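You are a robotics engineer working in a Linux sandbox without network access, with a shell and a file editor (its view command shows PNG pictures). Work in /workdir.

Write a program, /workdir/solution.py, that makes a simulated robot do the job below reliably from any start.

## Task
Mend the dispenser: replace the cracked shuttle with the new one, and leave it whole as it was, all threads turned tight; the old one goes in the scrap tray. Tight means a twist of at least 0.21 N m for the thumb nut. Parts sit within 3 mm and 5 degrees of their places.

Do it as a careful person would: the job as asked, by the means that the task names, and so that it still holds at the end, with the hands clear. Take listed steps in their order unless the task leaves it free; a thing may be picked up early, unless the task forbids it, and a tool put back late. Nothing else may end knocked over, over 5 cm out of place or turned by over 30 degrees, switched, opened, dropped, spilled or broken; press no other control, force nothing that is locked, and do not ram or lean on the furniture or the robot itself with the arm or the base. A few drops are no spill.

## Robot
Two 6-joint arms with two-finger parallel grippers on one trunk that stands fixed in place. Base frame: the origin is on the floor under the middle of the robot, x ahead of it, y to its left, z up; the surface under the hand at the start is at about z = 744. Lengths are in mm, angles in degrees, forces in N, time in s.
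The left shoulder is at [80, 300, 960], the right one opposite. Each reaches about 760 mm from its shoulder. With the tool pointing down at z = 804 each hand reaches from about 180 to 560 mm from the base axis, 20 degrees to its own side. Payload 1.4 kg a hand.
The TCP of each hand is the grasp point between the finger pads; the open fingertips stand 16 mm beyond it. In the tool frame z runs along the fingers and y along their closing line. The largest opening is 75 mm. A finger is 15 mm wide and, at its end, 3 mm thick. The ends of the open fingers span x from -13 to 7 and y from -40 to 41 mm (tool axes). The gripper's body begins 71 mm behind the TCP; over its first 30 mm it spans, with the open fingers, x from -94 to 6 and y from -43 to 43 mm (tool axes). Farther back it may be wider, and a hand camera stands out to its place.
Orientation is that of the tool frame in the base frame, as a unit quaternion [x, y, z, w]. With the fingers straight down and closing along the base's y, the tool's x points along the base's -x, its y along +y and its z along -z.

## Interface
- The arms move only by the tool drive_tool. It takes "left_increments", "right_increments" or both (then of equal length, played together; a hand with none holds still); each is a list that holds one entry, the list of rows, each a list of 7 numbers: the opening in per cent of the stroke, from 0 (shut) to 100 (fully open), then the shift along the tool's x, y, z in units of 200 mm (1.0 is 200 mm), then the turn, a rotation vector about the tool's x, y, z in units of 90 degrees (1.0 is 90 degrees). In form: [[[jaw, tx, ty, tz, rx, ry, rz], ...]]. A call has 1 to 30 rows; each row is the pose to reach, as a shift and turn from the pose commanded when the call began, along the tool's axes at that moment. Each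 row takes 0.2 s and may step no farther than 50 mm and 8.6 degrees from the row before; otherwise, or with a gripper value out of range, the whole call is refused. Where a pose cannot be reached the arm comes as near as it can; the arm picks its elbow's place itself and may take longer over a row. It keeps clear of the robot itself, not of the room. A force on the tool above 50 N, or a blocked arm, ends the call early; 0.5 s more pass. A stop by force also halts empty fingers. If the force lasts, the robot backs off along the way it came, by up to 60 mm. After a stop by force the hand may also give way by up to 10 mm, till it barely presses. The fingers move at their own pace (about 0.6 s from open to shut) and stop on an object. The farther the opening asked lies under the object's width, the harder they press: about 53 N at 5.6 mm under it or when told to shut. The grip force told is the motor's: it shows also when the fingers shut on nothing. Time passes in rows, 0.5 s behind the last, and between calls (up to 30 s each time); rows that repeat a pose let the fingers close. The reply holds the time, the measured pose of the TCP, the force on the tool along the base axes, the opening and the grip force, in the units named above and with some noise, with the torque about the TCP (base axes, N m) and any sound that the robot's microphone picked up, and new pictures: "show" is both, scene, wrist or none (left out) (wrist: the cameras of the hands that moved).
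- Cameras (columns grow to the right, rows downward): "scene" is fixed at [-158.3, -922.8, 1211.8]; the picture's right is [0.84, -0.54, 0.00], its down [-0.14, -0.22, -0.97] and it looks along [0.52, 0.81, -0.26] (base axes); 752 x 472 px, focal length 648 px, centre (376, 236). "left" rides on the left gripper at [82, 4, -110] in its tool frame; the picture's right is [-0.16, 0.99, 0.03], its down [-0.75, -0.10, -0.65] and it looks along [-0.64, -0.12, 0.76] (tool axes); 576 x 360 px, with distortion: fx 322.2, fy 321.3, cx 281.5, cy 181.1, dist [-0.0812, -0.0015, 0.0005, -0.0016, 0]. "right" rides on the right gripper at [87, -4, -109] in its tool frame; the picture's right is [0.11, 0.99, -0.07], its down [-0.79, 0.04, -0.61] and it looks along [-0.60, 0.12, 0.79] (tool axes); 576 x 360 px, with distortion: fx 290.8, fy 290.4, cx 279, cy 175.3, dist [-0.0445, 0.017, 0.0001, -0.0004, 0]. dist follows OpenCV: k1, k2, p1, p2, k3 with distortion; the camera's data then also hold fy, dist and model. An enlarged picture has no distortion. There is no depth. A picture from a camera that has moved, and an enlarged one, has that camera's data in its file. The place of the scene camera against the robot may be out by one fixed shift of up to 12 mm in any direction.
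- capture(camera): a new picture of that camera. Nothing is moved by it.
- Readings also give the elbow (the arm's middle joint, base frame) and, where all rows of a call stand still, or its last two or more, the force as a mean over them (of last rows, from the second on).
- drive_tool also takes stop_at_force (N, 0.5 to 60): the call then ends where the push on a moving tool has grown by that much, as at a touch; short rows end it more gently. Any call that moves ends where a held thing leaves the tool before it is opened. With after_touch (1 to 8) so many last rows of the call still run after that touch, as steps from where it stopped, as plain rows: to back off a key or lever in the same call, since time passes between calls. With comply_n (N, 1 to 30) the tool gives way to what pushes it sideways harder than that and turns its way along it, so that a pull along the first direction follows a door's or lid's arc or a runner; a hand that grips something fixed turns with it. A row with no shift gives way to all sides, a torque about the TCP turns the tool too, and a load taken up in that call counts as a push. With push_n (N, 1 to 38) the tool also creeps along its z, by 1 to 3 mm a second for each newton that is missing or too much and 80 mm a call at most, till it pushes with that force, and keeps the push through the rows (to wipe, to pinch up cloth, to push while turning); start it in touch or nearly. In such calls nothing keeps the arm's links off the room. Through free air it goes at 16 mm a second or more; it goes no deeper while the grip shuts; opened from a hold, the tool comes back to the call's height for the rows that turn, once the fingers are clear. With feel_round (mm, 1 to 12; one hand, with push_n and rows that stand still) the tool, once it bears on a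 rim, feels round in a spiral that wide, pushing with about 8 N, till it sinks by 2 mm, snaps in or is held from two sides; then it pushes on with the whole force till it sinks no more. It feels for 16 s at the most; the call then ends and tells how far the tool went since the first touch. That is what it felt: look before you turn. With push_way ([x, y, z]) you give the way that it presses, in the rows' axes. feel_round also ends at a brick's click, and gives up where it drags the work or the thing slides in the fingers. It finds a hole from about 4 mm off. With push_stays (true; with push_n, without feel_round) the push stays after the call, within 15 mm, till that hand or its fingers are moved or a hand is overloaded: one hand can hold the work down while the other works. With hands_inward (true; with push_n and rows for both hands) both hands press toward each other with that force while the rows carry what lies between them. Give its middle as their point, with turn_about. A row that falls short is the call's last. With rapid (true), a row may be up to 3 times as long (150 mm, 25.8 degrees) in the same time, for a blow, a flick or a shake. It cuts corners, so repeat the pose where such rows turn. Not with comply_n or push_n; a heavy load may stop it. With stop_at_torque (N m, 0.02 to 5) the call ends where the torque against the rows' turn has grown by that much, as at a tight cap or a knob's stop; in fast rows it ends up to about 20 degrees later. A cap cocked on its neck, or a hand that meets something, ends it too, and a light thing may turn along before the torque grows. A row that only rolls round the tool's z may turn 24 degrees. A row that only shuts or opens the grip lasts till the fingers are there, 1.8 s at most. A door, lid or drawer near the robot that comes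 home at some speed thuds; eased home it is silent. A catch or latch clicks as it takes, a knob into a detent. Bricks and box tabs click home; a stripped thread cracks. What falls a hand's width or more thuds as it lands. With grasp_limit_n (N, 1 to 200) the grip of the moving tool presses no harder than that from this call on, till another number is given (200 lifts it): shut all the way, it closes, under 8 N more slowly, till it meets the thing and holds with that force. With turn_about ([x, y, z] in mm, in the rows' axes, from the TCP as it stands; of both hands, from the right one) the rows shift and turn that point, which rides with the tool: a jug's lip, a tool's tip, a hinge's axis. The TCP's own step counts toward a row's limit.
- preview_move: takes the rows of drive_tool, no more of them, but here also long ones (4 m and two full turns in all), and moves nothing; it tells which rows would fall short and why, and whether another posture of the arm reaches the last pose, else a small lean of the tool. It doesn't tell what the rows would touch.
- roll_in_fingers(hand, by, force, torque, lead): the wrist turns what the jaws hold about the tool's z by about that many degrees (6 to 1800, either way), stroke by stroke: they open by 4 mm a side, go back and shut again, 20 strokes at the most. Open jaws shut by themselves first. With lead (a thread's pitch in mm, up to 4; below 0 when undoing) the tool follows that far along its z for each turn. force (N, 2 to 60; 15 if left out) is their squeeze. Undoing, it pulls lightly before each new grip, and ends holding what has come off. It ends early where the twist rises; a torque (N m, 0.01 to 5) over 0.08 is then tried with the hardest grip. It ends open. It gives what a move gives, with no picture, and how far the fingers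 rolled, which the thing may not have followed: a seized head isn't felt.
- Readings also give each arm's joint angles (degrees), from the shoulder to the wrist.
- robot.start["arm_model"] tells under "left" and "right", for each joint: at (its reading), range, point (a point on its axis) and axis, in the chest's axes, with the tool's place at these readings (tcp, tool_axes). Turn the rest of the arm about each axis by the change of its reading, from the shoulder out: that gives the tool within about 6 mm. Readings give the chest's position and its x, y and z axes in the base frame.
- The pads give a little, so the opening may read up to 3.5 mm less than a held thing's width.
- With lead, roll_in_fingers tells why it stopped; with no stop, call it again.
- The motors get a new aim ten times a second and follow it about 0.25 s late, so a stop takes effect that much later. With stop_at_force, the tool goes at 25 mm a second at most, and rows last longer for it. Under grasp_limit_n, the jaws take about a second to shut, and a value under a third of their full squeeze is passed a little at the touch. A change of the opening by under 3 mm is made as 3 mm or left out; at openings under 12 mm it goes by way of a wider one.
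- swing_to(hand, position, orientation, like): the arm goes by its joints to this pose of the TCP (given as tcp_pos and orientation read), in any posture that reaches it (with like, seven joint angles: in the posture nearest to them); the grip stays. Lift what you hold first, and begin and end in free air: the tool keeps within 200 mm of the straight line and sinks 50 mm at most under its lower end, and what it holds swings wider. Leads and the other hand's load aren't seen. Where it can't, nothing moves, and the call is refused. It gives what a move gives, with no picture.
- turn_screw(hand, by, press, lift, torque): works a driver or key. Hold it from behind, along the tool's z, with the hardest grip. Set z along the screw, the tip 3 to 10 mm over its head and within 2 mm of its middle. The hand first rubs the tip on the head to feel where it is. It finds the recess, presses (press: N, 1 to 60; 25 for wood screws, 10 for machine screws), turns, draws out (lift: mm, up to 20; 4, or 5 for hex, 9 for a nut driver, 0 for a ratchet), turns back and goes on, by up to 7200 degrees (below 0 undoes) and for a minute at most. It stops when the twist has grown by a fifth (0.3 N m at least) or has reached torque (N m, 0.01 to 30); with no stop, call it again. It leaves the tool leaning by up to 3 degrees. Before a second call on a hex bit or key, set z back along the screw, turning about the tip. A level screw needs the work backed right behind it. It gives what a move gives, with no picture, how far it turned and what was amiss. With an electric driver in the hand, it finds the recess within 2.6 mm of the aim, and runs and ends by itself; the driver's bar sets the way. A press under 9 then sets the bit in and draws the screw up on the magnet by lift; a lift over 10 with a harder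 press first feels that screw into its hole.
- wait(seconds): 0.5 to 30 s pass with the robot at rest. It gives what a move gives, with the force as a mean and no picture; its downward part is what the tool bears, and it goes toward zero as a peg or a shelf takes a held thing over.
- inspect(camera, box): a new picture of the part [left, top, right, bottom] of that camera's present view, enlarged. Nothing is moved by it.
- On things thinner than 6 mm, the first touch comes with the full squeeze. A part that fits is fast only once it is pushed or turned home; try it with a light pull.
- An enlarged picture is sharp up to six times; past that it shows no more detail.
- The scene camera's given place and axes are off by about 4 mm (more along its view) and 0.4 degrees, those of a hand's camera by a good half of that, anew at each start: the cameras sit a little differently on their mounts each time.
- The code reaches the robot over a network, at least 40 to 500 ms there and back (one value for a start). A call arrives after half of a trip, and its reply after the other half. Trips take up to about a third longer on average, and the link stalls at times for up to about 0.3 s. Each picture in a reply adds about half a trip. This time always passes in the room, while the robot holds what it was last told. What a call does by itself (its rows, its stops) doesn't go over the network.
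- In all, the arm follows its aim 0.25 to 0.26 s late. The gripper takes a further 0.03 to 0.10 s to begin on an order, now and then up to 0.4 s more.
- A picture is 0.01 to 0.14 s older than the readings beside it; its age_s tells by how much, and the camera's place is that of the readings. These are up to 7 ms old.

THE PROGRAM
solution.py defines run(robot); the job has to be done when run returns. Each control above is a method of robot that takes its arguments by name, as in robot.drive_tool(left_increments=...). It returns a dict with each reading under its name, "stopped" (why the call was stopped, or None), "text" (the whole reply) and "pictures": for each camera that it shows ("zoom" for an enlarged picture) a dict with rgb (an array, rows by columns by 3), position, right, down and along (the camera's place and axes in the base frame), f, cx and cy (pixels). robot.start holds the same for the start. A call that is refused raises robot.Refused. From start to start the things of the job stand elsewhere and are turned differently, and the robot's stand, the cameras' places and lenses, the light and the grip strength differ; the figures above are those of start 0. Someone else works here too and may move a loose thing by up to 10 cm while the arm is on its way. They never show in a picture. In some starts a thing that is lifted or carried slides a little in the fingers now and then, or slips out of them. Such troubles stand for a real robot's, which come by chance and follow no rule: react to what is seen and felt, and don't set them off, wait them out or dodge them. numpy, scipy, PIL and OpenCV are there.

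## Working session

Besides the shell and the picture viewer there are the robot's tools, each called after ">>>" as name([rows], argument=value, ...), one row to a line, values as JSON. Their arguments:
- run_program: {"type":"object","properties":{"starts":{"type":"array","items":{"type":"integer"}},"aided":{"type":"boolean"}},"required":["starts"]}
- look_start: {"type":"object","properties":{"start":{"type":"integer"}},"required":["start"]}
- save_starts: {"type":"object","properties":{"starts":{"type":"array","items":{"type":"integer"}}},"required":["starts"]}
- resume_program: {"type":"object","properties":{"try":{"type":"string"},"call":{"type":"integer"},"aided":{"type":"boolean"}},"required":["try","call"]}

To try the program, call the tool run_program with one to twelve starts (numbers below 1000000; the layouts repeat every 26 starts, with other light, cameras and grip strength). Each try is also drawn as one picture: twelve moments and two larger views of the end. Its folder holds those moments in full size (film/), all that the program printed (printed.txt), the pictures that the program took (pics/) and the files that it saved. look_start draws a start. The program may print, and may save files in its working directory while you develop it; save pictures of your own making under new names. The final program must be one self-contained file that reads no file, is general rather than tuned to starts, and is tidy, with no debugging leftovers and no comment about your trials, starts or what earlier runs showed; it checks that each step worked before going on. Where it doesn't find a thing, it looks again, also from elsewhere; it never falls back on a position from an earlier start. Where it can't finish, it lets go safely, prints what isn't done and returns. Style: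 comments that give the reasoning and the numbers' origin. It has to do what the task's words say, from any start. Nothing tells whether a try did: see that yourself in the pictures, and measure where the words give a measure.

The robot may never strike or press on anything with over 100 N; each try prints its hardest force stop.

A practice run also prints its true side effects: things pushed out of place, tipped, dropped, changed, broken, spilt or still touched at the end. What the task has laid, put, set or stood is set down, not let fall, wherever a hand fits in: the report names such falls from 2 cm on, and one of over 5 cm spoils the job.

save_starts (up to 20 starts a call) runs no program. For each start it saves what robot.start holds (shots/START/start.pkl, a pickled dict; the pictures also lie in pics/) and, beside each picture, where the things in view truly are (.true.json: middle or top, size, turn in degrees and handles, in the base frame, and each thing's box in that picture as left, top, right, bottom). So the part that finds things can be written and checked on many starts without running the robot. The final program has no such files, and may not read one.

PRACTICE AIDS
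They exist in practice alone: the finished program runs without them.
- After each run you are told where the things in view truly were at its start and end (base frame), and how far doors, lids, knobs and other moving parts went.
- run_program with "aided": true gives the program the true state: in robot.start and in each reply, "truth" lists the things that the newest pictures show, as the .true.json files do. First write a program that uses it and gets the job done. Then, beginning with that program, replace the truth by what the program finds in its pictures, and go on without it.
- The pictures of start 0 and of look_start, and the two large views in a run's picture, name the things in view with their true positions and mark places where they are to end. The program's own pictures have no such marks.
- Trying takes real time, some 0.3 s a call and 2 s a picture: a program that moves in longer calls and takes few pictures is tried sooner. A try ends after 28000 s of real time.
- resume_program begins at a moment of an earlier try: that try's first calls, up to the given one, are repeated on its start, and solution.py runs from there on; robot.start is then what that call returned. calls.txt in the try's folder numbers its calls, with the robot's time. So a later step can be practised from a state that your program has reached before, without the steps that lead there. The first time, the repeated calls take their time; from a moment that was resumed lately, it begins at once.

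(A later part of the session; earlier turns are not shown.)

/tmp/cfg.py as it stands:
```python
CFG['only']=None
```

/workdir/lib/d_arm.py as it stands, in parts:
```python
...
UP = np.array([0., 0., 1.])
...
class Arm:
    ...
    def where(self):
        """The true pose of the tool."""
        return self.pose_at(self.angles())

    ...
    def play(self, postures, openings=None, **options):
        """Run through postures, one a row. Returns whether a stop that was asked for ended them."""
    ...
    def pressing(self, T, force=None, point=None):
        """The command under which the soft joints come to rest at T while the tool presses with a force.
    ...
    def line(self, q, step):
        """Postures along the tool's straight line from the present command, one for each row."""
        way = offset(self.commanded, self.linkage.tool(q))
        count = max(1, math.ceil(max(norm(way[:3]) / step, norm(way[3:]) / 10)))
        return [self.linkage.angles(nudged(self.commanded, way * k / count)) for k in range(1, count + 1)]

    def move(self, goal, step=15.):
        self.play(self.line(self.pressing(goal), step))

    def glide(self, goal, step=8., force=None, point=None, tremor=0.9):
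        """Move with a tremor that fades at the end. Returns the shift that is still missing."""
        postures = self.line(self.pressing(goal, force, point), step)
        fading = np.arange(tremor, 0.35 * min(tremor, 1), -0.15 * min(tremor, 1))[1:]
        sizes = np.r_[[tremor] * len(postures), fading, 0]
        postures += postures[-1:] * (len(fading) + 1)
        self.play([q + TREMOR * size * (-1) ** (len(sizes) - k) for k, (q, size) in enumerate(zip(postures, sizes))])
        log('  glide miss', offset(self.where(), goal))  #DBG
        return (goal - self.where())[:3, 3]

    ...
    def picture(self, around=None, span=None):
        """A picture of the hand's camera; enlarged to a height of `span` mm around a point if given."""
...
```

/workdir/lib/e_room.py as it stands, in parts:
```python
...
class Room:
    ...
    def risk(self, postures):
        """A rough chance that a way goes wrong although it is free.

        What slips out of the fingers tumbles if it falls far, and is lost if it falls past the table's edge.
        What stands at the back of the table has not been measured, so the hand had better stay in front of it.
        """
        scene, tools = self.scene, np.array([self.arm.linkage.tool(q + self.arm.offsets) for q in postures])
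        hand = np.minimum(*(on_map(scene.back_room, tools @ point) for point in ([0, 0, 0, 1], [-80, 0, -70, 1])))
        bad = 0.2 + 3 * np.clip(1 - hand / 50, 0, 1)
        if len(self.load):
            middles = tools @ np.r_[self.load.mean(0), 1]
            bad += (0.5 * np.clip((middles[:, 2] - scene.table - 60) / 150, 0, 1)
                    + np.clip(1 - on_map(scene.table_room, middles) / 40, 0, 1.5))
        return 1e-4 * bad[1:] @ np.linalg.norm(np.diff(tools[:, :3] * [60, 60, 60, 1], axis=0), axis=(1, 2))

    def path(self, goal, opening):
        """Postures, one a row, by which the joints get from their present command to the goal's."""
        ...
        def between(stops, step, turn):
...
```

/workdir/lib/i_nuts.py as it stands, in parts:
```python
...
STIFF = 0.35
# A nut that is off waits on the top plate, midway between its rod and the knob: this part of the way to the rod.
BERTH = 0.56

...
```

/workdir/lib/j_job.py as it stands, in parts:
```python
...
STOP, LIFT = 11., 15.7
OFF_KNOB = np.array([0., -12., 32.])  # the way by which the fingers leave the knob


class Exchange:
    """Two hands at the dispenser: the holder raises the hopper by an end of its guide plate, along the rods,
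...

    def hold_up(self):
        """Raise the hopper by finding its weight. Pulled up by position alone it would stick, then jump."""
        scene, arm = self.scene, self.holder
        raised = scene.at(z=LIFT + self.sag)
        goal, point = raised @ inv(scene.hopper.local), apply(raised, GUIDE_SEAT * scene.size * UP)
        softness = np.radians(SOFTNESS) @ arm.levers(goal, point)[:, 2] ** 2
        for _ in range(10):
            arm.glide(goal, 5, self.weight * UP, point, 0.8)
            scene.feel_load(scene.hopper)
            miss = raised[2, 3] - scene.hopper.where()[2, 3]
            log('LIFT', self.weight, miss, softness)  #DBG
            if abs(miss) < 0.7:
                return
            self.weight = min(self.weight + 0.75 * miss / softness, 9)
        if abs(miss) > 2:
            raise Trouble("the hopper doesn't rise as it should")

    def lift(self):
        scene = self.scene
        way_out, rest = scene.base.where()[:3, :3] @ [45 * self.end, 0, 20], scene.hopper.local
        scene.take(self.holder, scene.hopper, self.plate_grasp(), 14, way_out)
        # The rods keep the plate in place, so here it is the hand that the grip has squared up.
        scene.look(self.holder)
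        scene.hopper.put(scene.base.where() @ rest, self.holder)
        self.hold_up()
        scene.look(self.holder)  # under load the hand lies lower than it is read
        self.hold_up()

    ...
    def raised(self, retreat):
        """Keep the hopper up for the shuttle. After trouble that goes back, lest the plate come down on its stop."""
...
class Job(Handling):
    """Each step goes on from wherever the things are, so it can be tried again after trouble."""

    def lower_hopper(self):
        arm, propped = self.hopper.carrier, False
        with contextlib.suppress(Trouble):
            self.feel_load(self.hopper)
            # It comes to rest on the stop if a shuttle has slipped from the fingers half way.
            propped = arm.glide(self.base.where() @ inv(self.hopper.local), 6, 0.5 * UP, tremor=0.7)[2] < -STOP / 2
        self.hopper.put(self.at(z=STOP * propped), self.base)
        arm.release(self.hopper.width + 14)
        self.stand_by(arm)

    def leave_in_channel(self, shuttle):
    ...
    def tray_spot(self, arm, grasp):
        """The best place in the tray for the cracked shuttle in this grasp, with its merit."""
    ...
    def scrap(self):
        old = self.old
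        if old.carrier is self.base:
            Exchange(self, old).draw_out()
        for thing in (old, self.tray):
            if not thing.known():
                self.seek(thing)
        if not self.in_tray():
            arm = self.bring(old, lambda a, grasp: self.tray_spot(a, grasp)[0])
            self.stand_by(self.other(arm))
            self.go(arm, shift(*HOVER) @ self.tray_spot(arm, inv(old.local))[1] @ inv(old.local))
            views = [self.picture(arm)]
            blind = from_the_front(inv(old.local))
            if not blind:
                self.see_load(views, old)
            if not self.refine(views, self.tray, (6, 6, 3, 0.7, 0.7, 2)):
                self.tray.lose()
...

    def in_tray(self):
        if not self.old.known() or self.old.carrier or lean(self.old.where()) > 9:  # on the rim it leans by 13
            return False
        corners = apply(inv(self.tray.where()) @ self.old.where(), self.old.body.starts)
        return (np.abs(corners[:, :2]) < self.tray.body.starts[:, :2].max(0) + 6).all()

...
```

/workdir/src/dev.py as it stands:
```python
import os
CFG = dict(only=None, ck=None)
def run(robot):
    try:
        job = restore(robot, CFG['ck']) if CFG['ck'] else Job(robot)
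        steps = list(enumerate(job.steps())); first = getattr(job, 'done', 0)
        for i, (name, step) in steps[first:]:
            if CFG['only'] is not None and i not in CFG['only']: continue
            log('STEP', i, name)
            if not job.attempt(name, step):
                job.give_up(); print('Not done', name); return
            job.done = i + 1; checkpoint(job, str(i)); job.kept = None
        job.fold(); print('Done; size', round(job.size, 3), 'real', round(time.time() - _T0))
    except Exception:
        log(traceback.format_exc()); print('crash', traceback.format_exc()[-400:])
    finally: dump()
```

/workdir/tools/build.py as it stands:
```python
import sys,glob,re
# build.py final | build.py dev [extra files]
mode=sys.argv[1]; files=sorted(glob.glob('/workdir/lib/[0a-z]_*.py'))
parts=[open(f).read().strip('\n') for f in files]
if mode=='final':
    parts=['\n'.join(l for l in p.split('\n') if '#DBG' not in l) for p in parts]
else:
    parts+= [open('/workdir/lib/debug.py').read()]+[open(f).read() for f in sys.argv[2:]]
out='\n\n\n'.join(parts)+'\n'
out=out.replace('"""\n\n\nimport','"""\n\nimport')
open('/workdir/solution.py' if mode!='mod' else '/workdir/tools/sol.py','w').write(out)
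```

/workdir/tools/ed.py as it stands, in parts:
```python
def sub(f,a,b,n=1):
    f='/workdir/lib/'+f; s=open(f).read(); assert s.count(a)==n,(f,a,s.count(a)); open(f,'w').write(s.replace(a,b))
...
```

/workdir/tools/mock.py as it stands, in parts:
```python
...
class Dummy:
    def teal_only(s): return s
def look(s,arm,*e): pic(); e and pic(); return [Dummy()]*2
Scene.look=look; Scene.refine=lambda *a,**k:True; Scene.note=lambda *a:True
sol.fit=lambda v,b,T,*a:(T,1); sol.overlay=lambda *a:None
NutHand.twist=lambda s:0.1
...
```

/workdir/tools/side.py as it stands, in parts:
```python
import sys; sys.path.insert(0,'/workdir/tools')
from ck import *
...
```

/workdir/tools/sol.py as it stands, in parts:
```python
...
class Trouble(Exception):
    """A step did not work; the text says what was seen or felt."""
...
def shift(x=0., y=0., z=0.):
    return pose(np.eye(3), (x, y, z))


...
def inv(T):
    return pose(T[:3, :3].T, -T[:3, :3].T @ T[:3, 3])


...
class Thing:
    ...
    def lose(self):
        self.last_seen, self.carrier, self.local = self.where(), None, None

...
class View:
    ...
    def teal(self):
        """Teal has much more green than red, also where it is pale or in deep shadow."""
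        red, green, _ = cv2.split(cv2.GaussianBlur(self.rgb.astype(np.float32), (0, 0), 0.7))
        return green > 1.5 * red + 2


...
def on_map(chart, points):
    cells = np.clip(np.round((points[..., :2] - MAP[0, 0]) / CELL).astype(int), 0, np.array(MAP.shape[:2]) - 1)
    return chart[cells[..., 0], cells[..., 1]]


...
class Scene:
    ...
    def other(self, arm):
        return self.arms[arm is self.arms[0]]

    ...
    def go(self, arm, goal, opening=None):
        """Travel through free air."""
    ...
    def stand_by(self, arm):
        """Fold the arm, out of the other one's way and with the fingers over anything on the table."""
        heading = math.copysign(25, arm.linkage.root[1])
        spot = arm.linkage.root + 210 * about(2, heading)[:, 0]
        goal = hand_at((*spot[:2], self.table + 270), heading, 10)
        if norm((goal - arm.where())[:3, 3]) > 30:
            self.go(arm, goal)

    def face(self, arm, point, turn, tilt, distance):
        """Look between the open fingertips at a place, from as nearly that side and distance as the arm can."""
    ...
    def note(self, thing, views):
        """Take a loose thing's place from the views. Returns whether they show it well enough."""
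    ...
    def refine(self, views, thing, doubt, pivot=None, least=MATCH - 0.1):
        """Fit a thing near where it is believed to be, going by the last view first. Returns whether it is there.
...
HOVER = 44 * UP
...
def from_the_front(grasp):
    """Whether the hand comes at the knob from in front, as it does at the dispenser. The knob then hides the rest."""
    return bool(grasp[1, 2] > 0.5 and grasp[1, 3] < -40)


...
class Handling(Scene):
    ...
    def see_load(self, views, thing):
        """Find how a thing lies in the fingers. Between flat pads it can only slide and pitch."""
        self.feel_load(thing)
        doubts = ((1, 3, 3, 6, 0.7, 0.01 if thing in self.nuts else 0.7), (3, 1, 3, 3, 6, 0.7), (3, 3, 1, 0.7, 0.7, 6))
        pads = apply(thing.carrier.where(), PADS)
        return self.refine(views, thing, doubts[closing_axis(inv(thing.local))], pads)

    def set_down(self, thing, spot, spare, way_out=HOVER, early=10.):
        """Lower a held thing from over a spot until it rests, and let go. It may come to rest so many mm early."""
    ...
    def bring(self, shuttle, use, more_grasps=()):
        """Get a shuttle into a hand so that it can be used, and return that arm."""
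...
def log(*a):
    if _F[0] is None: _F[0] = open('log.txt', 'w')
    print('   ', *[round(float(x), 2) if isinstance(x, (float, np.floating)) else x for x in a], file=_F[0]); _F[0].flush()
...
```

```bash
cd /workdir && cp -r lib /tmp/lib_c9 && cat tools/ed.py && cat > /tmp/e1.py <<'E'
import sys; sys.path.insert(0,'/workdir/tools')
from ed import *
sub('d_arm.py','''    def move(self, goal, step=15.):
        self.play(self.line(self.pressing(goal), step))
''','''    def move(self, goal, step=15., force=None, point=None):
        """Move in a straight line. Returns the shift that is still missing."""
        self.play(self.line(self.pressing(goal, force, point), step))
        return (goal - self.where())[:3, 3]
''')
sub('d_arm.py','''"""Move with a tremor that fades at the end. Returns the shift that is still missing."""''','''"""Like move(), with a tremor that fades at the end."""''')
sub('i_nuts.py','''# A nut that is off waits on the top plate, midway between its rod and the knob: this part of the way to the rod.
BERTH = 0.56''','''# A nut that is off waits on the top plate, between its rod and the knob: this part of the way to the rod.
BERTH = 0.53''')
sub('j_job.py','''OFF_KNOB = np.array([0., -12., 32.])  # the way by which the fingers leave the knob
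''','''OFF_KNOB = np.array([0., -12., 32.])  # the way by which the fingers leave the knob
# The hopper leaves and meets its seat by so many mm a row, since the nuts lie loose on it.
GENTLY = 0.8
''')
sub('j_job.py','''    def hold_up(self):
        """Raise the hopper by finding its weight. Pulled up by position alone it would stick, then jump."""
''','''    def hold_up(self, seated=False):
        """Raise the hopper by finding its weight. Pulled up by position alone it would stick, then jump."""
''')
sub('j_job.py','''        for _ in range(10):
            arm.glide(goal, 5, self.weight * UP, point, 0.8)''','''        if seated:
            arm.move(goal, GENTLY, self.weight * UP, point)
            log('SEATED', raised[2, 3] - scene.hopper.where()[2, 3])  #DBG
        for _ in range(10):
            arm.glide(goal, 5, self.weight * UP, point, 0.8)''')
sub('j_job.py','''        self.hold_up()
        scene.look(self.holder)  # under load''','''        self.hold_up(seated=True)
        scene.look(self.holder)  # under load''')
sub('j_job.py','''            propped = arm.glide(self.base.where() @ inv(self.hopper.local), 6, 0.5 * UP, tremor=0.7)[2] < -STOP / 2
''','''            propped = arm.move(self.base.where() @ inv(self.hopper.local), GENTLY)[2] < -STOP / 2
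            log('LOWERED', (self.hopper.where() - self.base.where())[2, 3])  #DBG
''')
sub('e_room.py','''            bad += (0.5 * np.clip((middles[:, 2] - scene.table - 60) / 150, 0, 1)
                    + np.clip(1 - on_map(scene.table_room, middles) / 40, 0, 1.5))''','''            excess = np.maximum(middles[:, 2] - scene.table - 60, 0)
            bad += np.minimum(excess / 150, 1) + np.clip(1 - on_map(scene.table_room, middles) / (40 + excess / 3), 0, 1.5)''')
sub('j_job.py','''    """Each step goes on from wherever the things are, so it can be tried again after trouble."""

''','''    """Each step goes on from wherever the things are, so it can be tried again after trouble."""

    scrapped = False

''')
between('j_job.py','        if not self.in_tray():\n            arm = self.bring','    def in_tray(self):','''        if self.scrapped and self.in_tray():
            return
        # If it has merely fallen into the tray, one try is made to take it up and lay it down properly.
        self.scrapped = self.in_tray()
        arm = self.bring(old, lambda a, grasp: self.tray_spot(a, grasp)[0])
        self.stand_by(self.other(arm))
        self.go(arm, shift(*HOVER) @ self.tray_spot(arm, inv(old.local))[1] @ inv(old.local))
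        views = [self.picture(arm)]
        blind = from_the_front(inv(old.local))
        if not blind:
            self.see_load(views, old)
        if not self.refine(views, self.tray, (6, 6, 3, 0.7, 0.7, 2)):
            self.tray.lose()
            raise Trouble("the scrap tray isn't where it was")
        spot = self.tray_spot(arm, inv(old.local))[1]
        if spot is None:
            raise Trouble("the hand can't get into the scrap tray")
        try:
            self.set_down(old, spot, 12, HOVER, 20 if blind else 10)  # unseen, its nose may have drooped
        except Trouble:
            self.tray.lose()
            raise
        self.scrapped = True
        self.face(arm, self.tray.where()[:3, 3], 0, 0, 300)
        views = [self.picture(arm)]
        self.refine(views, self.tray, (6, 6, 3, 0.7, 0.7, 2))
        if not self.refine(views, old, (8, 8, 4, 6, 2, 5), old.where()[:3, 3]) and not self.note(old, views):
            old.lose()
        if not self.in_tray():
            raise Trouble("the cracked shuttle isn't seen lying flat in the scrap tray")

''')
E
python3 /tmp/e1.py; sed -n '/def scrap/,/def put_on/p' lib/j_job.py | head -20; sed -n '/isn.t seen lying flat/,+8p' lib/j_job.py
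python3 - <<'E'
s=open('/workdir/tools/mock.py').read()
s=s.replace("    def teal_only(s): return s","    def teal(s): return s").replace("sol.overlay=lambda *a:None","sol.overlay=lambda *a:None; sol.fit_in_patch=lambda v,p,b,T,*a:(T,1)")
open('/workdir/tools/mock.py','w').write(s)
E
python3 tools/build.py mod && (python3 tools/mock.py 0 4 9 12 & python3 tools/mock.py 10 24 17 3; wait) | cut -c1-330; python3 tools/side.py 024_start129 024_start130 024_start133 024_start135 024_start136 024_start138 2>&1 | tail -14 | cut -c1-200
```

```text
def sub(f,a,b,n=1):
    f='/workdir/lib/'+f; s=open(f).read(); assert s.count(a)==n,(f,a,s.count(a)); open(f,'w').write(s.replace(a,b))
def between(f,a,b,new):
    f='/workdir/lib/'+f; s=open(f).read(); assert s.count(a)==1,(f,a,s.count(a)); i=s.index(a); j=s.index(b,i+1) if b else len(s); open(f,'w').write(s[:i]+new+s[j:])
    def scrap(self):
        old = self.old
        if old.carrier is self.base:
            Exchange(self, old).draw_out()
        for thing in (old, self.tray):
            if not thing.known():
                self.seek(thing)
        if self.scrapped and self.in_tray():
            return
        # If it has merely fallen into the tray, one try is made to take it up and lay it down properly.
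        self.scrapped = self.in_tray()
        arm = self.bring(old, lambda a, grasp: self.tray_spot(a, grasp)[0])
        self.stand_by(self.other(arm))
        self.go(arm, shift(*HOVER) @ self.tray_spot(arm, inv(old.local))[1] @ inv(old.local))
        views = [self.picture(arm)]
        blind = from_the_front(inv(old.local))
        if not blind:
            self.see_load(views, old)
        if not self.refine(views, self.tray, (6, 6, 3, 0.7, 0.7, 2)):
            self.tray.lose()
            raise Trouble("the cracked shuttle isn't seen lying flat in the scrap tray")

    def in_tray(self):
        if not self.old.known() or self.old.carrier or lean(self.old.where()) > 9:  # on the rim it leans by 13
            return False
        corners = apply(inv(self.tray.where()) @ self.old.where(), self.old.body.starts)
        return (np.abs(corners[:, :2]) < self.tray.body.starts[:, :2].max(0) + 6).all()

    def put_on(self, nut, rod):
0 ok sim 563s calls 205 pics 57 cpu 16 slack 8 Nl25/160 Nl33/130 X1.00l-1/66/0 P0.79r45 L1.3/1.0 X1.00l-1/66/0 P0.53l26r L0.3/1.0 P0.68r26r L0.2/1.0 P0.87r45 L0.3/1.0 yaw-10
10 ok sim 589s calls 220 pics 60 cpu 28 slack 7 Nl25/130 Nl33/140 X1.00r1/66/0 P0.50l48r L2.8/0.9 P0.77r37 L0.9/1.0 X1.00r1/66/0 P0.54r26r L0.3/1.0 P0.69l37r L0.2/1.0 P0.88l45 L1.3/1.0 yaw10
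4 ok sim 534s calls 185 pics 54 cpu 12 slack 8 Nl25/160 Nl25/160 X0.62r1/66/0 P0.60l48 L1.7/0.9 X0.62r1/66/0 P0.51r12r L0.4/1.0 P0.64l48 L1.1/1.0 yaw10
9 ok sim 477s calls 169 pics 51 cpu 10 slack 7 Nl25/160 Nl25/160 X0.75l-1/56/0 P1.00r48 L1.3/0.9 X0.75l-1/56/0 P0.42r48 L0.7/1.0 yaw10
24 ok sim 530s calls 188 pics 54 cpu 16 slack 8 Nl33/130 Nl25/160 X0.89r1/61/0 P0.76l48 L2.0/1.0 X1.00r1/66/0 P0.68r12r L0.2/1.0 P0.86l45 L1.1/0.9 yaw10
12 ok sim 512s calls 187 pics 55 cpu 17 slack 5 Nl25/160 Nl25/160 X0.34r1/66/36 P0.83l50 L6.4/1.0 X0.34r1/66/0 P0.38l12r L0.6/1.0 P0.48l45 L1.2/1.0 yaw-10
17 ok sim 545s calls 187 pics 54 cpu 19 slack 8 Nl25/160 Nl25/160 X0.71r1/66/0 P0.43l48r L1.0/1.0 P0.61r37 L2.0/1.0 X0.71r1/66/0 P0.69l48 L1.9/1.0 yaw-10
3 ok sim 495s calls 175 pics 51 cpu 4 slack 8 Nl25/160 Nl33/130 X1.00l-1/66/0 P0.64r48 L1.8/1.0 X1.00l-1/66/0 P0.88r45 L0.8/1.0 yaw10
024_start130 339 0.85 [ -2.6 -36.4  80.1] spread [0.1 0.4 0.1] grasp [-0.  -0.3  0.8] 44.7 0.21
024_start135 334 0.87 [ -3.9 -35.1  72.9] spread [0.1 0.2 0.1] grasp [ 0.  -1.8  4. ] 43.6 0.15
024_start138 312 0.71 [ -8.  -34.6  79.1] spread [0.1 0.3 0.3] grasp [-0.   1.7  2.3] 41.1 0.23
```

```bash
cd /workdir && python3 tools/build.py dev src/dev.py /tmp/cfg.py && python3 -c "import ast;ast.parse(open('solution.py').read())" && df -h /workdir | tail -1
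```

```text
/dev/vda        252G  8.3G   73G  11% /
```

>>> run_program(starts=[141,142,143,144,145,146,147,148,149,150,151,152], aided=true)

```text
start 141: the program ran to its end; ended at 1009 s after 469 calls; force stops 0; side effects: none; picture: runs/032_start141/film.png
truly, at the start (base frame, mm): dispenser base middle [513.0, 182.0, 830.0], turned -110.0 degrees; shuttle middle [567.0, 0.0, 760.0], turned 33.0 degrees; guide plate middle [518.0, 180.0, 818.0], turned -110.0 degrees; pink hopper cone middle [518.0, 180.0, 828.0], turned -110.0 degrees; hopper tube middle [518.0, 180.0, 859.0], turned -110.0 degrees; top plate middle [518.0, 180.0, 906.0], turned -110.0 degrees; thumb nut middle [536.0, 230.0, 912.0], turned -110.0 degrees; thumb nut middle [501.0, 131.0, 912.0], turned -110.0 degrees; cracked shuttle middle [521.0, 179.0, 812.0], turned -110.0 degrees; scrap tray top [491.0, -174.0, 748.0], turned -93.0 degrees; scrap tray middle [491.0, -174.0, 759.0], turned -93.0 degrees; kit leaflet middle [778.0, -495.0, 867.0], turned 84.0 degrees; dispenser leaflet middle [764.0, -45.0, 867.0], turned -89.0 degrees
truly, at the end (base frame, mm): dispenser base middle [505.0, 178.0, 830.0], turned -110.0 degrees; shuttle middle [512.0, 176.0, 812.0], turned -109.0 degrees; guide plate middle [511.0, 176.0, 818.0], turned -110.0 degrees; pink hopper cone middle [511.0, 175.0, 828.0], turned -109.0 degrees; hopper tube middle [511.0, 176.0, 859.0], turned -109.0 degrees; top plate middle [512.0, 176.0, 906.0], turned -110.0 degrees; thumb nut middle [528.0, 226.0, 912.0], turned -100.0 degrees; thumb nut middle [493.0, 127.0, 912.0], turned -58.0 degrees; cracked shuttle middle [493.0, -164.0, 764.0], turned -94.0 degrees; scrap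 tray top [491.0, -174.0, 748.0], turned -93.0 degrees; folded pink t-shirt middle [411.0, -600.0, 774.0], turned -94.0 degrees; folded pink t-shirt middle [414.0, -608.0, 754.0], turned -97.0 degrees; scrap tray middle [491.0, -174.0, 759.0], turned -93.0 degrees
Trouble in finding the things: the pictures disagree on where the dispenser stands.
Done; size 1.049 real 2472

start 142: the program ran to its end; ended at 1054 s after 447 calls; force stops 0; side effects: none; picture: runs/032_start142/film.png
truly, at the start (base frame, mm): dispenser base middle [405.0, 291.0, 811.0], turned -101.0 degrees; shuttle middle [353.0, 110.0, 748.0], turned 133.0 degrees; guide plate middle [410.0, 290.0, 800.0], turned -101.0 degrees; pink hopper cone middle [410.0, 290.0, 809.0], turned -101.0 degrees; hopper tube middle [410.0, 290.0, 837.0], turned -101.0 degrees; top plate middle [410.0, 290.0, 880.0], turned -101.0 degrees; thumb nut middle [420.0, 336.0, 885.0], turned -101.0 degrees; thumb nut middle [401.0, 244.0, 885.0], turned -101.0 degrees; cracked shuttle middle [413.0, 289.0, 795.0], turned -101.0 degrees; scrap tray top [399.0, -139.0, 738.0], turned -106.0 degrees; scrap tray middle [399.0, -139.0, 750.0], turned -106.0 degrees; folded pink t-shirt middle [331.0, -562.0, 764.0], turned -91.0 degrees; folded pink t-shirt middle [335.0, -569.0, 744.0], turned -94.0 degrees; kit leaflet middle [657.0, -464.0, 872.0], turned 94.0 degrees; dispenser leaflet middle [676.0, 8.0, 872.0], turned -92.0 degrees
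truly, at the end (base frame, mm): dispenser base middle [436.0, 285.0, 811.0], turned -102.0 degrees; shuttle middle [444.0, 283.0, 795.0], turned -102.0 degrees; guide plate middle [441.0, 283.0, 800.0], turned -102.0 degrees; pink hopper cone middle [441.0, 283.0, 809.0], turned -102.0 degrees; hopper tube middle [441.0, 283.0, 837.0], turned -102.0 degrees; top plate middle [441.0, 283.0, 880.0], turned -102.0 degrees; thumb nut middle [451.0, 330.0, 885.0], turned -23.0 degrees; thumb nut middle [431.0, 238.0, 885.0], turned -20.0 degrees; cracked shuttle middle [407.0, -132.0, 752.0], turned -105.0 degrees; scrap tray top [399.0, -139.0, 738.0], turned -106.0 degrees; folded pink t-shirt middle [331.0, -562.0, 764.0], turned -91.0 degrees; folded pink t-shirt middle [335.0, -569.0, 744.0], turned -94.0 degrees; scrap tray middle [399.0, -139.0, 750.0], turned -106.0 degrees
Done; size 0.937 real 2118

start 143: the program ran to its end; ended at 1088 s after 507 calls; force stops 0; side effects: none; picture: runs/032_start143/film.png
truly, at the start (base frame, mm): dispenser base middle [465.0, 57.0, 833.0], turned -35.0 degrees; shuttle middle [626.0, -78.0, 765.0], turned 130.0 degrees; guide plate middle [468.0, 61.0, 821.0], turned -35.0 degrees; pink hopper cone middle [468.0, 61.0, 831.0], turned -35.0 degrees; hopper tube middle [468.0, 61.0, 861.0], turned -35.0 degrees; top plate middle [468.0, 61.0, 906.0], turned -35.0 degrees; thumb nut middle [426.0, 90.0, 912.0], turned -35.0 degrees; thumb nut middle [509.0, 33.0, 912.0], turned -35.0 degrees; cracked shuttle middle [469.0, 64.0, 816.0], turned -35.0 degrees; scrap tray top [712.0, -135.0, 754.0], turned -41.0 degrees; spinner leaflet middle [532.0, 503.0, 888.0], turned 130.0 degrees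; scrap tray middle [712.0, -135.0, 764.0], turned -41.0 degrees; price sign middle [633.0, 638.0, 783.0], turned 127.0 degrees; dispenser leaflet middle [812.0, 163.0, 888.0], turned -50.0 degrees
truly, at the end (base frame, mm): dispenser base middle [464.0, 56.0, 833.0], turned -35.0 degrees; shuttle middle [468.0, 61.0, 816.0], turned -35.0 degrees; guide plate middle [468.0, 61.0, 821.0], turned -35.0 degrees; pink hopper cone middle [467.0, 61.0, 831.0], turned -35.0 degrees; hopper tube middle [467.0, 62.0, 861.0], turned -35.0 degrees; top plate middle [467.0, 61.0, 906.0], turned -35.0 degrees; thumb nut middle [426.0, 89.0, 912.0], turned 20.0 degrees; thumb nut middle [509.0, 32.0, 912.0], turned -54.0 degrees; cracked shuttle middle [709.0, -136.0, 769.0], turned -54.0 degrees; scrap tray top [712.0, -135.0, 754.0], turned -41.0 degrees; spinner leaflet middle [532.0, 503.0, 888.0], turned 130.0 degrees
Trouble in finding the things: the pictures disagree on where the dispenser stands.
Trouble in fitting the new shuttle: the left arm stopped: stopped in row 4 (left hand): the held thing left the tool; the commanded pose is now the measured one.
Done; size 1.016 real 2553

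start 144: the program ran to its end; ended at 1153 s after 451 calls; force stops 0; side effects: none; picture: runs/032_start144/film.png
truly, at the start (base frame, mm): dispenser base middle [457.0, 240.0, 825.0], turned -174.0 degrees; shuttle middle [416.0, 52.0, 757.0], turned 97.0 degrees; guide plate middle [458.0, 234.0, 814.0], turned -174.0 degrees; pink hopper cone middle [458.0, 234.0, 823.0], turned -174.0 degrees; hopper tube middle [458.0, 234.0, 853.0], turned -174.0 degrees; top plate middle [458.0, 234.0, 899.0], turned -174.0 degrees; thumb nut middle [509.0, 240.0, 905.0], turned -174.0 degrees; thumb nut middle [407.0, 228.0, 905.0], turned -174.0 degrees; cracked shuttle middle [458.0, 231.0, 808.0], turned -174.0 degrees; scrap tray top [458.0, -101.0, 745.0], turned -110.0 degrees; folded pink t-shirt middle [364.0, -532.0, 771.0], turned -94.0 degrees; folded pink t-shirt middle [367.0, -539.0, 751.0], turned -96.0 degrees; scrap tray middle [458.0, -101.0, 756.0], turned -110.0 degrees; kit leaflet middle [648.0, -426.0, 875.0], turned 130.0 degrees
truly, at the end (base frame, mm): dispenser base middle [458.0, 240.0, 825.0], turned -174.0 degrees; shuttle middle [458.0, 231.0, 808.0], turned -174.0 degrees; guide plate middle [458.0, 234.0, 813.0], turned -173.0 degrees; pink hopper cone middle [458.0, 234.0, 823.0], turned -173.0 degrees; hopper tube middle [458.0, 234.0, 853.0], turned -173.0 degrees; top plate middle [458.0, 234.0, 899.0], turned -174.0 degrees; thumb nut middle [509.0, 240.0, 905.0], turned -164.0 degrees; thumb nut middle [407.0, 228.0, 905.0], turned 178.0 degrees; cracked shuttle middle [452.0, -114.0, 760.0], turned -110.0 degrees; scrap tray top [458.0, -101.0, 745.0], turned -110.0 degrees; folded pink t-shirt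 middle [364.0, -532.0, 771.0], turned -94.0 degrees; folded pink t-shirt middle [367.0, -539.0, 751.0], turned -96.0 degrees; scrap tray middle [458.0, -101.0, 756.0], turned -110.0 degrees
Done; size 1.013 real 2738

start 145: the program ran to its end; ended at 984 s after 394 calls; force stops 0; side effects: none; picture: runs/032_start145/film.png
truly, at the start (base frame, mm): dispenser base middle [405.0, 115.0, 826.0], turned -54.0 degrees; shuttle middle [506.0, -22.0, 762.0], turned -46.0 degrees; guide plate middle [409.0, 119.0, 815.0], turned -54.0 degrees; pink hopper cone middle [409.0, 119.0, 824.0], turned -54.0 degrees; hopper tube middle [409.0, 119.0, 852.0], turned -54.0 degrees; top plate middle [409.0, 119.0, 895.0], turned -54.0 degrees; thumb nut middle [381.0, 157.0, 900.0], turned -54.0 degrees; thumb nut middle [437.0, 80.0, 900.0], turned -54.0 degrees; cracked shuttle middle [411.0, 120.0, 810.0], turned -54.0 degrees; scrap tray top [649.0, -70.0, 752.0], turned -53.0 degrees; spinner leaflet middle [425.0, 547.0, 886.0], turned 135.0 degrees; dispenser leaflet middle [732.0, 232.0, 886.0], turned -45.0 degrees; scrap tray middle [649.0, -70.0, 763.0], turned -53.0 degrees
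truly, at the end (base frame, mm): dispenser base middle [405.0, 117.0, 826.0], turned -53.0 degrees; shuttle middle [410.0, 122.0, 810.0], turned -53.0 degrees; guide plate middle [410.0, 121.0, 815.0], turned -53.0 degrees; pink hopper cone middle [409.0, 121.0, 824.0], turned -53.0 degrees; hopper tube middle [410.0, 121.0, 852.0], turned -54.0 degrees; top plate middle [409.0, 121.0, 895.0], turned -53.0 degrees; thumb nut middle [381.0, 158.0, 900.0], turned -13.0 degrees; thumb nut middle [438.0, 82.0, 900.0], turned -18.0 degrees; cracked shuttle middle [659.0, -82.0, 766.0], turned -55.0 degrees; scrap tray top [649.0, -70.0, 752.0], turned -53.0 degrees; spinner leaflet middle [425.0, 547.0, 886.0], turned 135.0 degrees
Done; size 0.95 real 2382

start 146: the program ran to its end; ended at 860 s after 405 calls; force stops 0; side effects: none; picture: runs/032_start146/film.png
truly, at the start (base frame, mm): dispenser base middle [522.0, 196.0, 818.0], turned -61.0 degrees; shuttle middle [469.0, -54.0, 751.0], turned 78.0 degrees; guide plate middle [527.0, 198.0, 807.0], turned -61.0 degrees; pink hopper cone middle [527.0, 198.0, 817.0], turned -61.0 degrees; hopper tube middle [527.0, 198.0, 846.0], turned -61.0 degrees; top plate middle [527.0, 198.0, 891.0], turned -61.0 degrees; thumb nut middle [502.0, 242.0, 897.0], turned -61.0 degrees; thumb nut middle [551.0, 154.0, 897.0], turned -61.0 degrees; cracked shuttle middle [529.0, 200.0, 801.0], turned -61.0 degrees; scrap tray top [532.0, -173.0, 740.0], turned -77.0 degrees; scrap tray middle [532.0, -173.0, 751.0], turned -77.0 degrees; folded pink t-shirt middle [546.0, -582.0, 766.0], turned -83.0 degrees; folded pink t-shirt middle [551.0, -588.0, 746.0], turned -86.0 degrees; spinner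 leaflet middle [769.0, 468.0, 868.0], turned 96.0 degrees
truly, at the end (base frame, mm): dispenser base middle [517.0, 194.0, 818.0], turned -62.0 degrees; shuttle middle [525.0, 198.0, 801.0], turned -61.0 degrees; guide plate middle [522.0, 197.0, 807.0], turned -62.0 degrees; pink hopper cone middle [522.0, 196.0, 817.0], turned -62.0 degrees; hopper tube middle [521.0, 196.0, 846.0], turned -62.0 degrees; top plate middle [521.0, 196.0, 891.0], turned -62.0 degrees; thumb nut middle [498.0, 241.0, 897.0], turned -89.0 degrees; thumb nut middle [545.0, 152.0, 897.0], turned -40.0 degrees; cracked shuttle middle [523.0, -176.0, 755.0], turned -79.0 degrees; scrap tray top [532.0, -173.0, 740.0], turned -77.0 degrees; folded pink t-shirt middle [546.0, -582.0, 766.0], turned -83.0 degrees
Done; size 1.0 real 1987

start 147: the program ran to its end; ended at 1031 s after 419 calls; force stops 0; side effects: none; picture: runs/032_start147/film.png
truly, at the start (base frame, mm): dispenser base middle [434.0, 78.0, 824.0], turned -106.0 degrees; shuttle middle [532.0, -74.0, 752.0], turned -75.0 degrees; guide plate middle [440.0, 76.0, 812.0], turned -106.0 degrees; pink hopper cone middle [440.0, 76.0, 822.0], turned -106.0 degrees; hopper tube middle [440.0, 76.0, 853.0], turned -106.0 degrees; top plate middle [440.0, 76.0, 901.0], turned -106.0 degrees; thumb nut middle [454.0, 128.0, 907.0], turned -106.0 degrees; thumb nut middle [425.0, 25.0, 907.0], turned -106.0 degrees; cracked shuttle middle [443.0, 75.0, 805.0], turned -106.0 degrees; scrap tray top [642.0, -152.0, 740.0], turned -51.0 degrees; spinner leaflet middle [402.0, 483.0, 872.0], turned 135.0 degrees; scrap tray middle [642.0, -152.0, 751.0], turned -51.0 degrees; price sign middle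 [520.0, 609.0, 770.0], turned 149.0 degrees; dispenser leaflet middle [710.0, 169.0, 872.0], turned -45.0 degrees
truly, at the end (base frame, mm): dispenser base middle [434.0, 78.0, 824.0], turned -106.0 degrees; shuttle middle [441.0, 76.0, 805.0], turned -105.0 degrees; guide plate middle [440.0, 76.0, 812.0], turned -106.0 degrees; pink hopper cone middle [440.0, 77.0, 822.0], turned -106.0 degrees; hopper tube middle [440.0, 76.0, 853.0], turned -106.0 degrees; top plate middle [440.0, 76.0, 901.0], turned -106.0 degrees; thumb nut middle [454.0, 128.0, 907.0], turned -20.0 degrees; thumb nut middle [425.0, 25.0, 907.0], turned -25.0 degrees; cracked shuttle middle [651.0, -166.0, 756.0], turned 127.0 degrees; scrap tray top [642.0, -152.0, 740.0], turned -51.0 degrees; spinner leaflet middle [402.0, 483.0, 872.0], turned 135.0 degrees; price sign middle [520.0, 609.0, 770.0], turned 149.0 degrees
Done; size 1.068 real 2599

start 148: the program ran to its end; ended at 1023 s after 441 calls; force stops 0; side effects: none; picture: runs/032_start148/film.png
truly, at the start (base frame, mm): dispenser base middle [529.0, 231.0, 820.0], turned -165.0 degrees; shuttle middle [567.0, 72.0, 757.0], turned 130.0 degrees; guide plate middle [530.0, 226.0, 809.0], turned -165.0 degrees; pink hopper cone middle [530.0, 226.0, 818.0], turned -165.0 degrees; hopper tube middle [530.0, 226.0, 846.0], turned -165.0 degrees; top plate middle [530.0, 226.0, 887.0], turned -165.0 degrees; thumb nut middle [575.0, 238.0, 893.0], turned -165.0 degrees; thumb nut middle [485.0, 214.0, 893.0], turned -165.0 degrees; cracked shuttle middle [531.0, 223.0, 804.0], turned -165.0 degrees; scrap tray top [516.0, -92.0, 748.0], turned -127.0 degrees; scrap tray middle [516.0,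 -92.0, 759.0], turned -127.0 degrees; folded pink t-shirt middle [503.0, -608.0, 773.0], turned -86.0 degrees; folded pink t-shirt middle [508.0, -615.0, 753.0], turned -89.0 degrees
truly, at the end (base frame, mm): dispenser base middle [527.0, 234.0, 820.0], turned -174.0 degrees; shuttle middle [527.0, 226.0, 804.0], turned -174.0 degrees; guide plate middle [527.0, 228.0, 809.0], turned -174.0 degrees; pink hopper cone middle [527.0, 228.0, 818.0], turned -174.0 degrees; hopper tube middle [527.0, 228.0, 846.0], turned -175.0 degrees; top plate middle [528.0, 229.0, 887.0], turned -174.0 degrees; thumb nut middle [574.0, 234.0, 893.0], turned -106.0 degrees; thumb nut middle [481.0, 224.0, 893.0], turned -84.0 degrees; cracked shuttle middle [519.0, -86.0, 762.0], turned -130.0 degrees; scrap tray top [516.0, -92.0, 748.0], turned -127.0 degrees; folded pink t-shirt middle [503.0, -608.0, 773.0], turned -86.0 degrees; folded pink t-shirt middle [508.0, -615.0, 753.0], turned -89.0 degrees
Done; size 0.926 real 2422

start 149: the program ran to its end; ended at 1008 s after 443 calls; force stops 0; side effects: none; picture: runs/032_start149/film.png
truly, at the start (base frame, mm): dispenser base middle [530.0, 145.0, 825.0], turned -85.0 degrees; shuttle middle [562.0, -81.0, 760.0], turned -91.0 degrees; guide plate middle [536.0, 146.0, 814.0], turned -85.0 degrees; pink hopper cone middle [536.0, 146.0, 823.0], turned -85.0 degrees; hopper tube middle [536.0, 146.0, 851.0], turned -85.0 degrees; top plate middle [536.0, 146.0, 894.0], turned -85.0 degrees; thumb nut middle [532.0, 193.0, 900.0], turned -85.0 degrees; thumb nut middle [539.0, 98.0, 900.0], turned -85.0 degrees; cracked shuttle middle [538.0, 146.0, 808.0], turned -85.0 degrees; scrap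 tray top [550.0, -239.0, 750.0], turned -88.0 degrees; scrap tray middle [550.0, -239.0, 760.0], turned -88.0 degrees; folded pink t-shirt middle [498.0, -658.0, 776.0], turned -88.0 degrees; folded pink t-shirt middle [503.0, -665.0, 756.0], turned -90.0 degrees; spinner leaflet middle [801.0, 372.0, 884.0], turned 91.0 degrees
truly, at the end (base frame, mm): dispenser base middle [528.0, 147.0, 825.0], turned -85.0 degrees; shuttle middle [537.0, 147.0, 808.0], turned -85.0 degrees; guide plate middle [534.0, 147.0, 814.0], turned -85.0 degrees; pink hopper cone middle [534.0, 148.0, 823.0], turned -85.0 degrees; hopper tube middle [533.0, 148.0, 851.0], turned -85.0 degrees; top plate middle [533.0, 148.0, 894.0], turned -86.0 degrees; thumb nut middle [529.0, 195.0, 900.0], turned 2.0 degrees; thumb nut middle [537.0, 99.0, 900.0], turned -41.0 degrees; cracked shuttle middle [552.0, -228.0, 764.0], turned -88.0 degrees; scrap tray top [550.0, -239.0, 750.0], turned -88.0 degrees; scrap tray middle [550.0, -239.0, 760.0], turned -88.0 degrees; folded pink t-shirt middle [498.0, -658.0, 776.0], turned -88.0 degrees
Trouble in fitting the new shuttle: the right arm stopped: stopped in row 1 (right hand): the held thing left the tool; the commanded pose is now the measured one.
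Done; size 0.962 real 2526

start 150: the program ran to its end; ended at 966 s after 425 calls; force stops 0; side effects: none; picture: runs/032_start150/film.png
truly, at the start (base frame, mm): dispenser base middle [530.0, 122.0, 818.0], turned -93.0 degrees; shuttle middle [487.0, -36.0, 753.0], turned 77.0 degrees; guide plate middle [535.0, 122.0, 807.0], turned -93.0 degrees; pink hopper cone middle [535.0, 122.0, 817.0], turned -93.0 degrees; hopper tube middle [535.0, 122.0, 845.0], turned -93.0 degrees; top plate middle [535.0, 122.0, 889.0], turned -93.0 degrees; thumb nut middle [537.0, 171.0, 895.0], turned -93.0 degrees; thumb nut middle [533.0, 73.0, 895.0], turned -93.0 degrees; cracked shuttle middle [538.0, 122.0, 802.0], turned -93.0 degrees; scrap tray top [476.0, -214.0, 742.0], turned -98.0 degrees; scrap tray middle [476.0, -214.0, 753.0], turned -98.0 degrees; folded pink t-shirt middle [424.0, -636.0, 768.0], turned -91.0 degrees; folded pink t-shirt middle [428.0, -643.0, 748.0], turned -94.0 degrees; spinner leaflet middle [789.0, 373.0, 877.0], turned 88.0 degrees; dispenser leaflet middle [769.0, -66.0, 877.0], turned -92.0 degrees; kit leaflet middle [776.0, -509.0, 877.0], turned 87.0 degrees
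truly, at the end (base frame, mm): dispenser base middle [519.0, 139.0, 818.0], turned -94.0 degrees; shuttle middle [527.0, 138.0, 802.0], turned -93.0 degrees; guide plate middle [524.0, 139.0, 807.0], turned -94.0 degrees; pink hopper cone middle [524.0, 138.0, 816.0], turned -94.0 degrees; hopper tube middle [524.0, 139.0, 845.0], turned -94.0 degrees; top plate middle [524.0, 139.0, 889.0], turned -94.0 degrees; thumb nut middle [527.0, 187.0, 895.0], turned -32.0 degrees; thumb nut middle [521.0, 90.0, 895.0], turned -2.0 degrees; cracked shuttle middle [483.0, -216.0, 757.0], turned -97.0 degrees; scrap tray top [476.0, -214.0, 742.0], turned -98.0 degrees; scrap tray middle [476.0, -214.0, 753.0], turned -98.0 degrees; folded pink t-shirt middle [424.0, -636.0, 768.0], turned -91.0 degrees; folded pink t-shirt middle [428.0, -643.0, 748.0], turned -94.0 degrees
Done; size 0.974 real 1990

start 151: the program ran to its end; ended at 948 s after 382 calls; force stops 0; side effects: none; picture: runs/032_start151/film.png
truly, at the start (base frame, mm): dispenser base middle [485.0, 218.0, 835.0], turned -62.0 degrees; shuttle middle [545.0, 45.0, 765.0], turned 80.0 degrees; guide plate middle [490.0, 221.0, 823.0], turned -62.0 degrees; pink hopper cone middle [490.0, 221.0, 833.0], turned -62.0 degrees; hopper tube middle [490.0, 221.0, 863.0], turned -62.0 degrees; top plate middle [490.0, 221.0, 910.0], turned -62.0 degrees; thumb nut middle [466.0, 267.0, 916.0], turned -62.0 degrees; thumb nut middle [514.0, 175.0, 916.0], turned -62.0 degrees; cracked shuttle middle [493.0, 222.0, 817.0], turned -62.0 degrees; scrap tray middle [494.0, -181.0, 764.0], turned -106.0 degrees; folded pink t-shirt middle [472.0, -613.0, 780.0], turned -87.0 degrees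; folded pink t-shirt middle [477.0, -620.0, 760.0], turned -90.0 degrees
truly, at the end (base frame, mm): dispenser base middle [484.0, 218.0, 835.0], turned -61.0 degrees; shuttle middle [492.0, 222.0, 817.0], turned -61.0 degrees; guide plate middle [489.0, 221.0, 823.0], turned -62.0 degrees; pink hopper cone middle [489.0, 221.0, 833.0], turned -62.0 degrees; hopper tube middle [489.0, 222.0, 863.0], turned -61.0 degrees; top plate middle [489.0, 221.0, 910.0], turned -61.0 degrees; thumb nut middle [464.0, 266.0, 916.0], turned 1.0 degrees; thumb nut middle [514.0, 175.0, 916.0], turned -9.0 degrees; cracked shuttle middle [498.0, -169.0, 769.0], turned -106.0 degrees; scrap tray top [494.0, -181.0, 754.0], turned -106.0 degrees; folded pink t-shirt middle [472.0, -613.0, 780.0], turned -87.0 degrees; folded pink t-shirt middle [477.0, -620.0, 760.0], turned -90.0 degrees; scrap tray middle [494.0, -181.0, 764.0], turned -106.0 degrees
Done; size 1.037 real 2198

start 152: the program ran to its end; ended at 996 s after 450 calls; force stops 0; side effects: none; picture: runs/032_start152/film.png
truly, at the start (base frame, mm): dispenser base middle [512.0, 139.0, 826.0], turned -101.0 degrees; shuttle middle [553.0, -23.0, 761.0], turned -136.0 degrees; guide plate middle [517.0, 138.0, 815.0], turned -101.0 degrees; pink hopper cone middle [517.0, 138.0, 824.0], turned -101.0 degrees; hopper tube middle [517.0, 138.0, 853.0], turned -101.0 degrees; top plate middle [517.0, 138.0, 897.0], turned -101.0 degrees; thumb nut middle [526.0, 186.0, 902.0], turned -101.0 degrees; thumb nut middle [508.0, 90.0, 902.0], turned -101.0 degrees; cracked shuttle middle [520.0, 138.0, 809.0], turned -101.0 degrees; scrap tray top [515.0, -157.0, 750.0], turned -108.0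 degrees; scrap tray middle [515.0, -157.0, 762.0], turned -108.0 degrees; folded pink t-shirt middle [464.0, -583.0, 776.0], turned -90.0 degrees; folded pink t-shirt middle [468.0, -590.0, 756.0], turned -93.0 degrees; kit leaflet middle [781.0, -465.0, 885.0], turned 77.0 degrees
truly, at the end (base frame, mm): dispenser base middle [508.0, 140.0, 826.0], turned -100.0 degrees; shuttle middle [515.0, 138.0, 809.0], turned -100.0 degrees; guide plate middle [514.0, 139.0, 815.0], turned -100.0 degrees; pink hopper cone middle [514.0, 139.0, 824.0], turned -101.0 degrees; hopper tube middle [514.0, 138.0, 853.0], turned -100.0 degrees; top plate middle [514.0, 139.0, 897.0], turned -100.0 degrees; thumb nut middle [522.0, 187.0, 902.0], turned -73.0 degrees; thumb nut middle [504.0, 91.0, 902.0], turned -113.0 degrees; cracked shuttle middle [511.0, -147.0, 765.0], turned -108.0 degrees; scrap tray top [515.0, -157.0, 750.0], turned -108.0 degrees; folded pink t-shirt middle [464.0, -583.0, 776.0], turned -90.0 degrees; folded pink t-shirt middle [468.0, -590.0, 756.0], turned -93.0 degrees; scrap tray middle [515.0, -157.0, 762.0], turned -108.0 degrees
Done; size 0.973 real 2063
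```

```bash
cd /workdir; for n in 141 143; do echo == $n; grep -n "TROUBLE\|sight\|calib\|mount" runs/032_start$n/log.txt | cut -c1-200 | head -22; done; grep -h calib runs/032_start142/log.txt | tail -1;  grep -h calib runs/02[23]_start116/log.txt | tail -1
```

```text
== 141
18:    mount left [ 3.87 -0.05 -3.93] 0.93
19:    mount right [-5.54  1.44  0.18] 0.91
20:    sight left 0.89
21:    calib [  -0.     -0.5    -0.54   -1.8    -2.07    0.23    0.     -0.      0.     -0.     -0.     -0.    527.5   195.44  748.71 -107.29] 1044 worst 0.88
22:    sight right 0.64
23:    calib [  -4.94   -0.65    2.47   -4.41   -1.63    2.65   -4.06    1.94   -1.43    5.29   -4.75    4.43  507.5   149.52  743.67 -114.71] 1020 worst 2.12
24:    sight left 0.84
25:    calib [  -5.35   -0.88    2.83   -4.92   -1.8     2.67   -4.05    1.98   -1.59    5.37   -4.78    4.63  507.87  147.61  746.14 -114.9 ] 1016 worst 2.15
26:    sight right 0.8
27:    calib [  -4.63   -0.68    1.72   -3.99   -2.      1.11   -2.63    1.05   -1.14    3.02   -3.28    2.88  512.38  157.74  749.2  -112.57] 1019 worst 7.62
33:    sight right 0.83
34:    calib [  -2.51   -1.15    1.44   -3.31   -1.9     2.2    -2.03    0.85   -1.49    2.41   -2.62    2.44  520.62  170.64  744.27 -111.59] 1041 worst 10.14
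35:    TROUBLE finding the things the pictures disagree on where the dispenser stands
50:    mount left [ 3.87 -0.06 -3.88] 0.89
51:    mount right [-5.55  1.44  0.19] 0.91
52:    sight left 0.9
53:    calib [  -0.     -0.64   -0.53   -1.81   -2.29    0.52   -0.      0.     -0.     -0.      0.     -0.    527.74  195.45  748.79 -107.49] 1044 worst 0.91
54:    sight right 0.0
55:    sight left 0.86
56:    calib [   0.     -0.36   -0.1    -2.32   -1.91    1.96    0.      0.      0.      0.      0.      0.    522.22  191.76  752.45 -108.79] 1026 worst 0.93
57:    sight right 0.8
58:    calib [  -1.33   -0.69    0.01   -2.1    -1.9     1.91   -0.38    0.45   -0.58   -0.03   -2.25    1.72  520.81  180.75  749.6  -110.07] 1036 worst 0.9
== 143
18:    mount left [ 2.92 -0.58  2.52] 0.88
19:    mount right [ 1.04  1.9  -0.23] 0.88
20:    sight left 0.0
21:    sight right 0.0
22:    sight left 0.0
23:    sight right 0.63
24:    calib [  0.     0.     0.     0.     0.     0.     0.     1.13   1.24   3.06   0.24  -0.08 434.17  50.53 737.27 -38.44] 928 worst 1.44
30:    sight right 0.9
31:    calib [  0.     0.     0.     0.     0.     0.    -0.     6.13   0.42  -3.07  -0.19  -5.18 434.31  52.36 756.02 -30.91] 870 worst 5.05
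35:    sight right 0.88
36:    calib [  0.     0.     0.     0.     0.     0.    -0.     4.49  -1.81  -0.39   0.12  -4.96 453.35  76.22 742.82 -30.61] 961 worst 6.89
40:    sight right 0.9
41:    calib [  0.     0.     0.     0.     0.     0.    -0.     3.57  -2.96   1.76   0.49  -3.26 453.79  65.63 756.14 -31.99] 955 worst 8.47
42:    TROUBLE finding the things the pictures disagree on where the dispenser stands
58:    mount left [ 2.93 -0.58  2.66] 0.93
59:    mount right [ 1.05  1.91 -0.29] 0.86
60:    sight left 0.0
61:    sight right 0.0
62:    sight left 0.38
63:    sight right 0.94
64:    calib [  0.     0.     0.     0.     0.     0.     0.     0.57   0.62   0.18   1.51  -0.34 467.45  59.03 745.66 -34.88] 1016 worst 0.61
70:    sight right 0.88
    calib [   0.81   -1.      2.12    1.36   -0.21    0.92    0.77    1.43   -1.07    1.93   -0.44   -0.73  395.28  296.82  733.39 -100.18] 937 worst 2.09
    calib [   0.25   -0.75    1.96    1.13   -0.62    0.68    0.61    1.05   -0.37    1.48   -0.25   -0.53  397.69  294.96  732.77 -100.5 ] 939 worst 4.32
```

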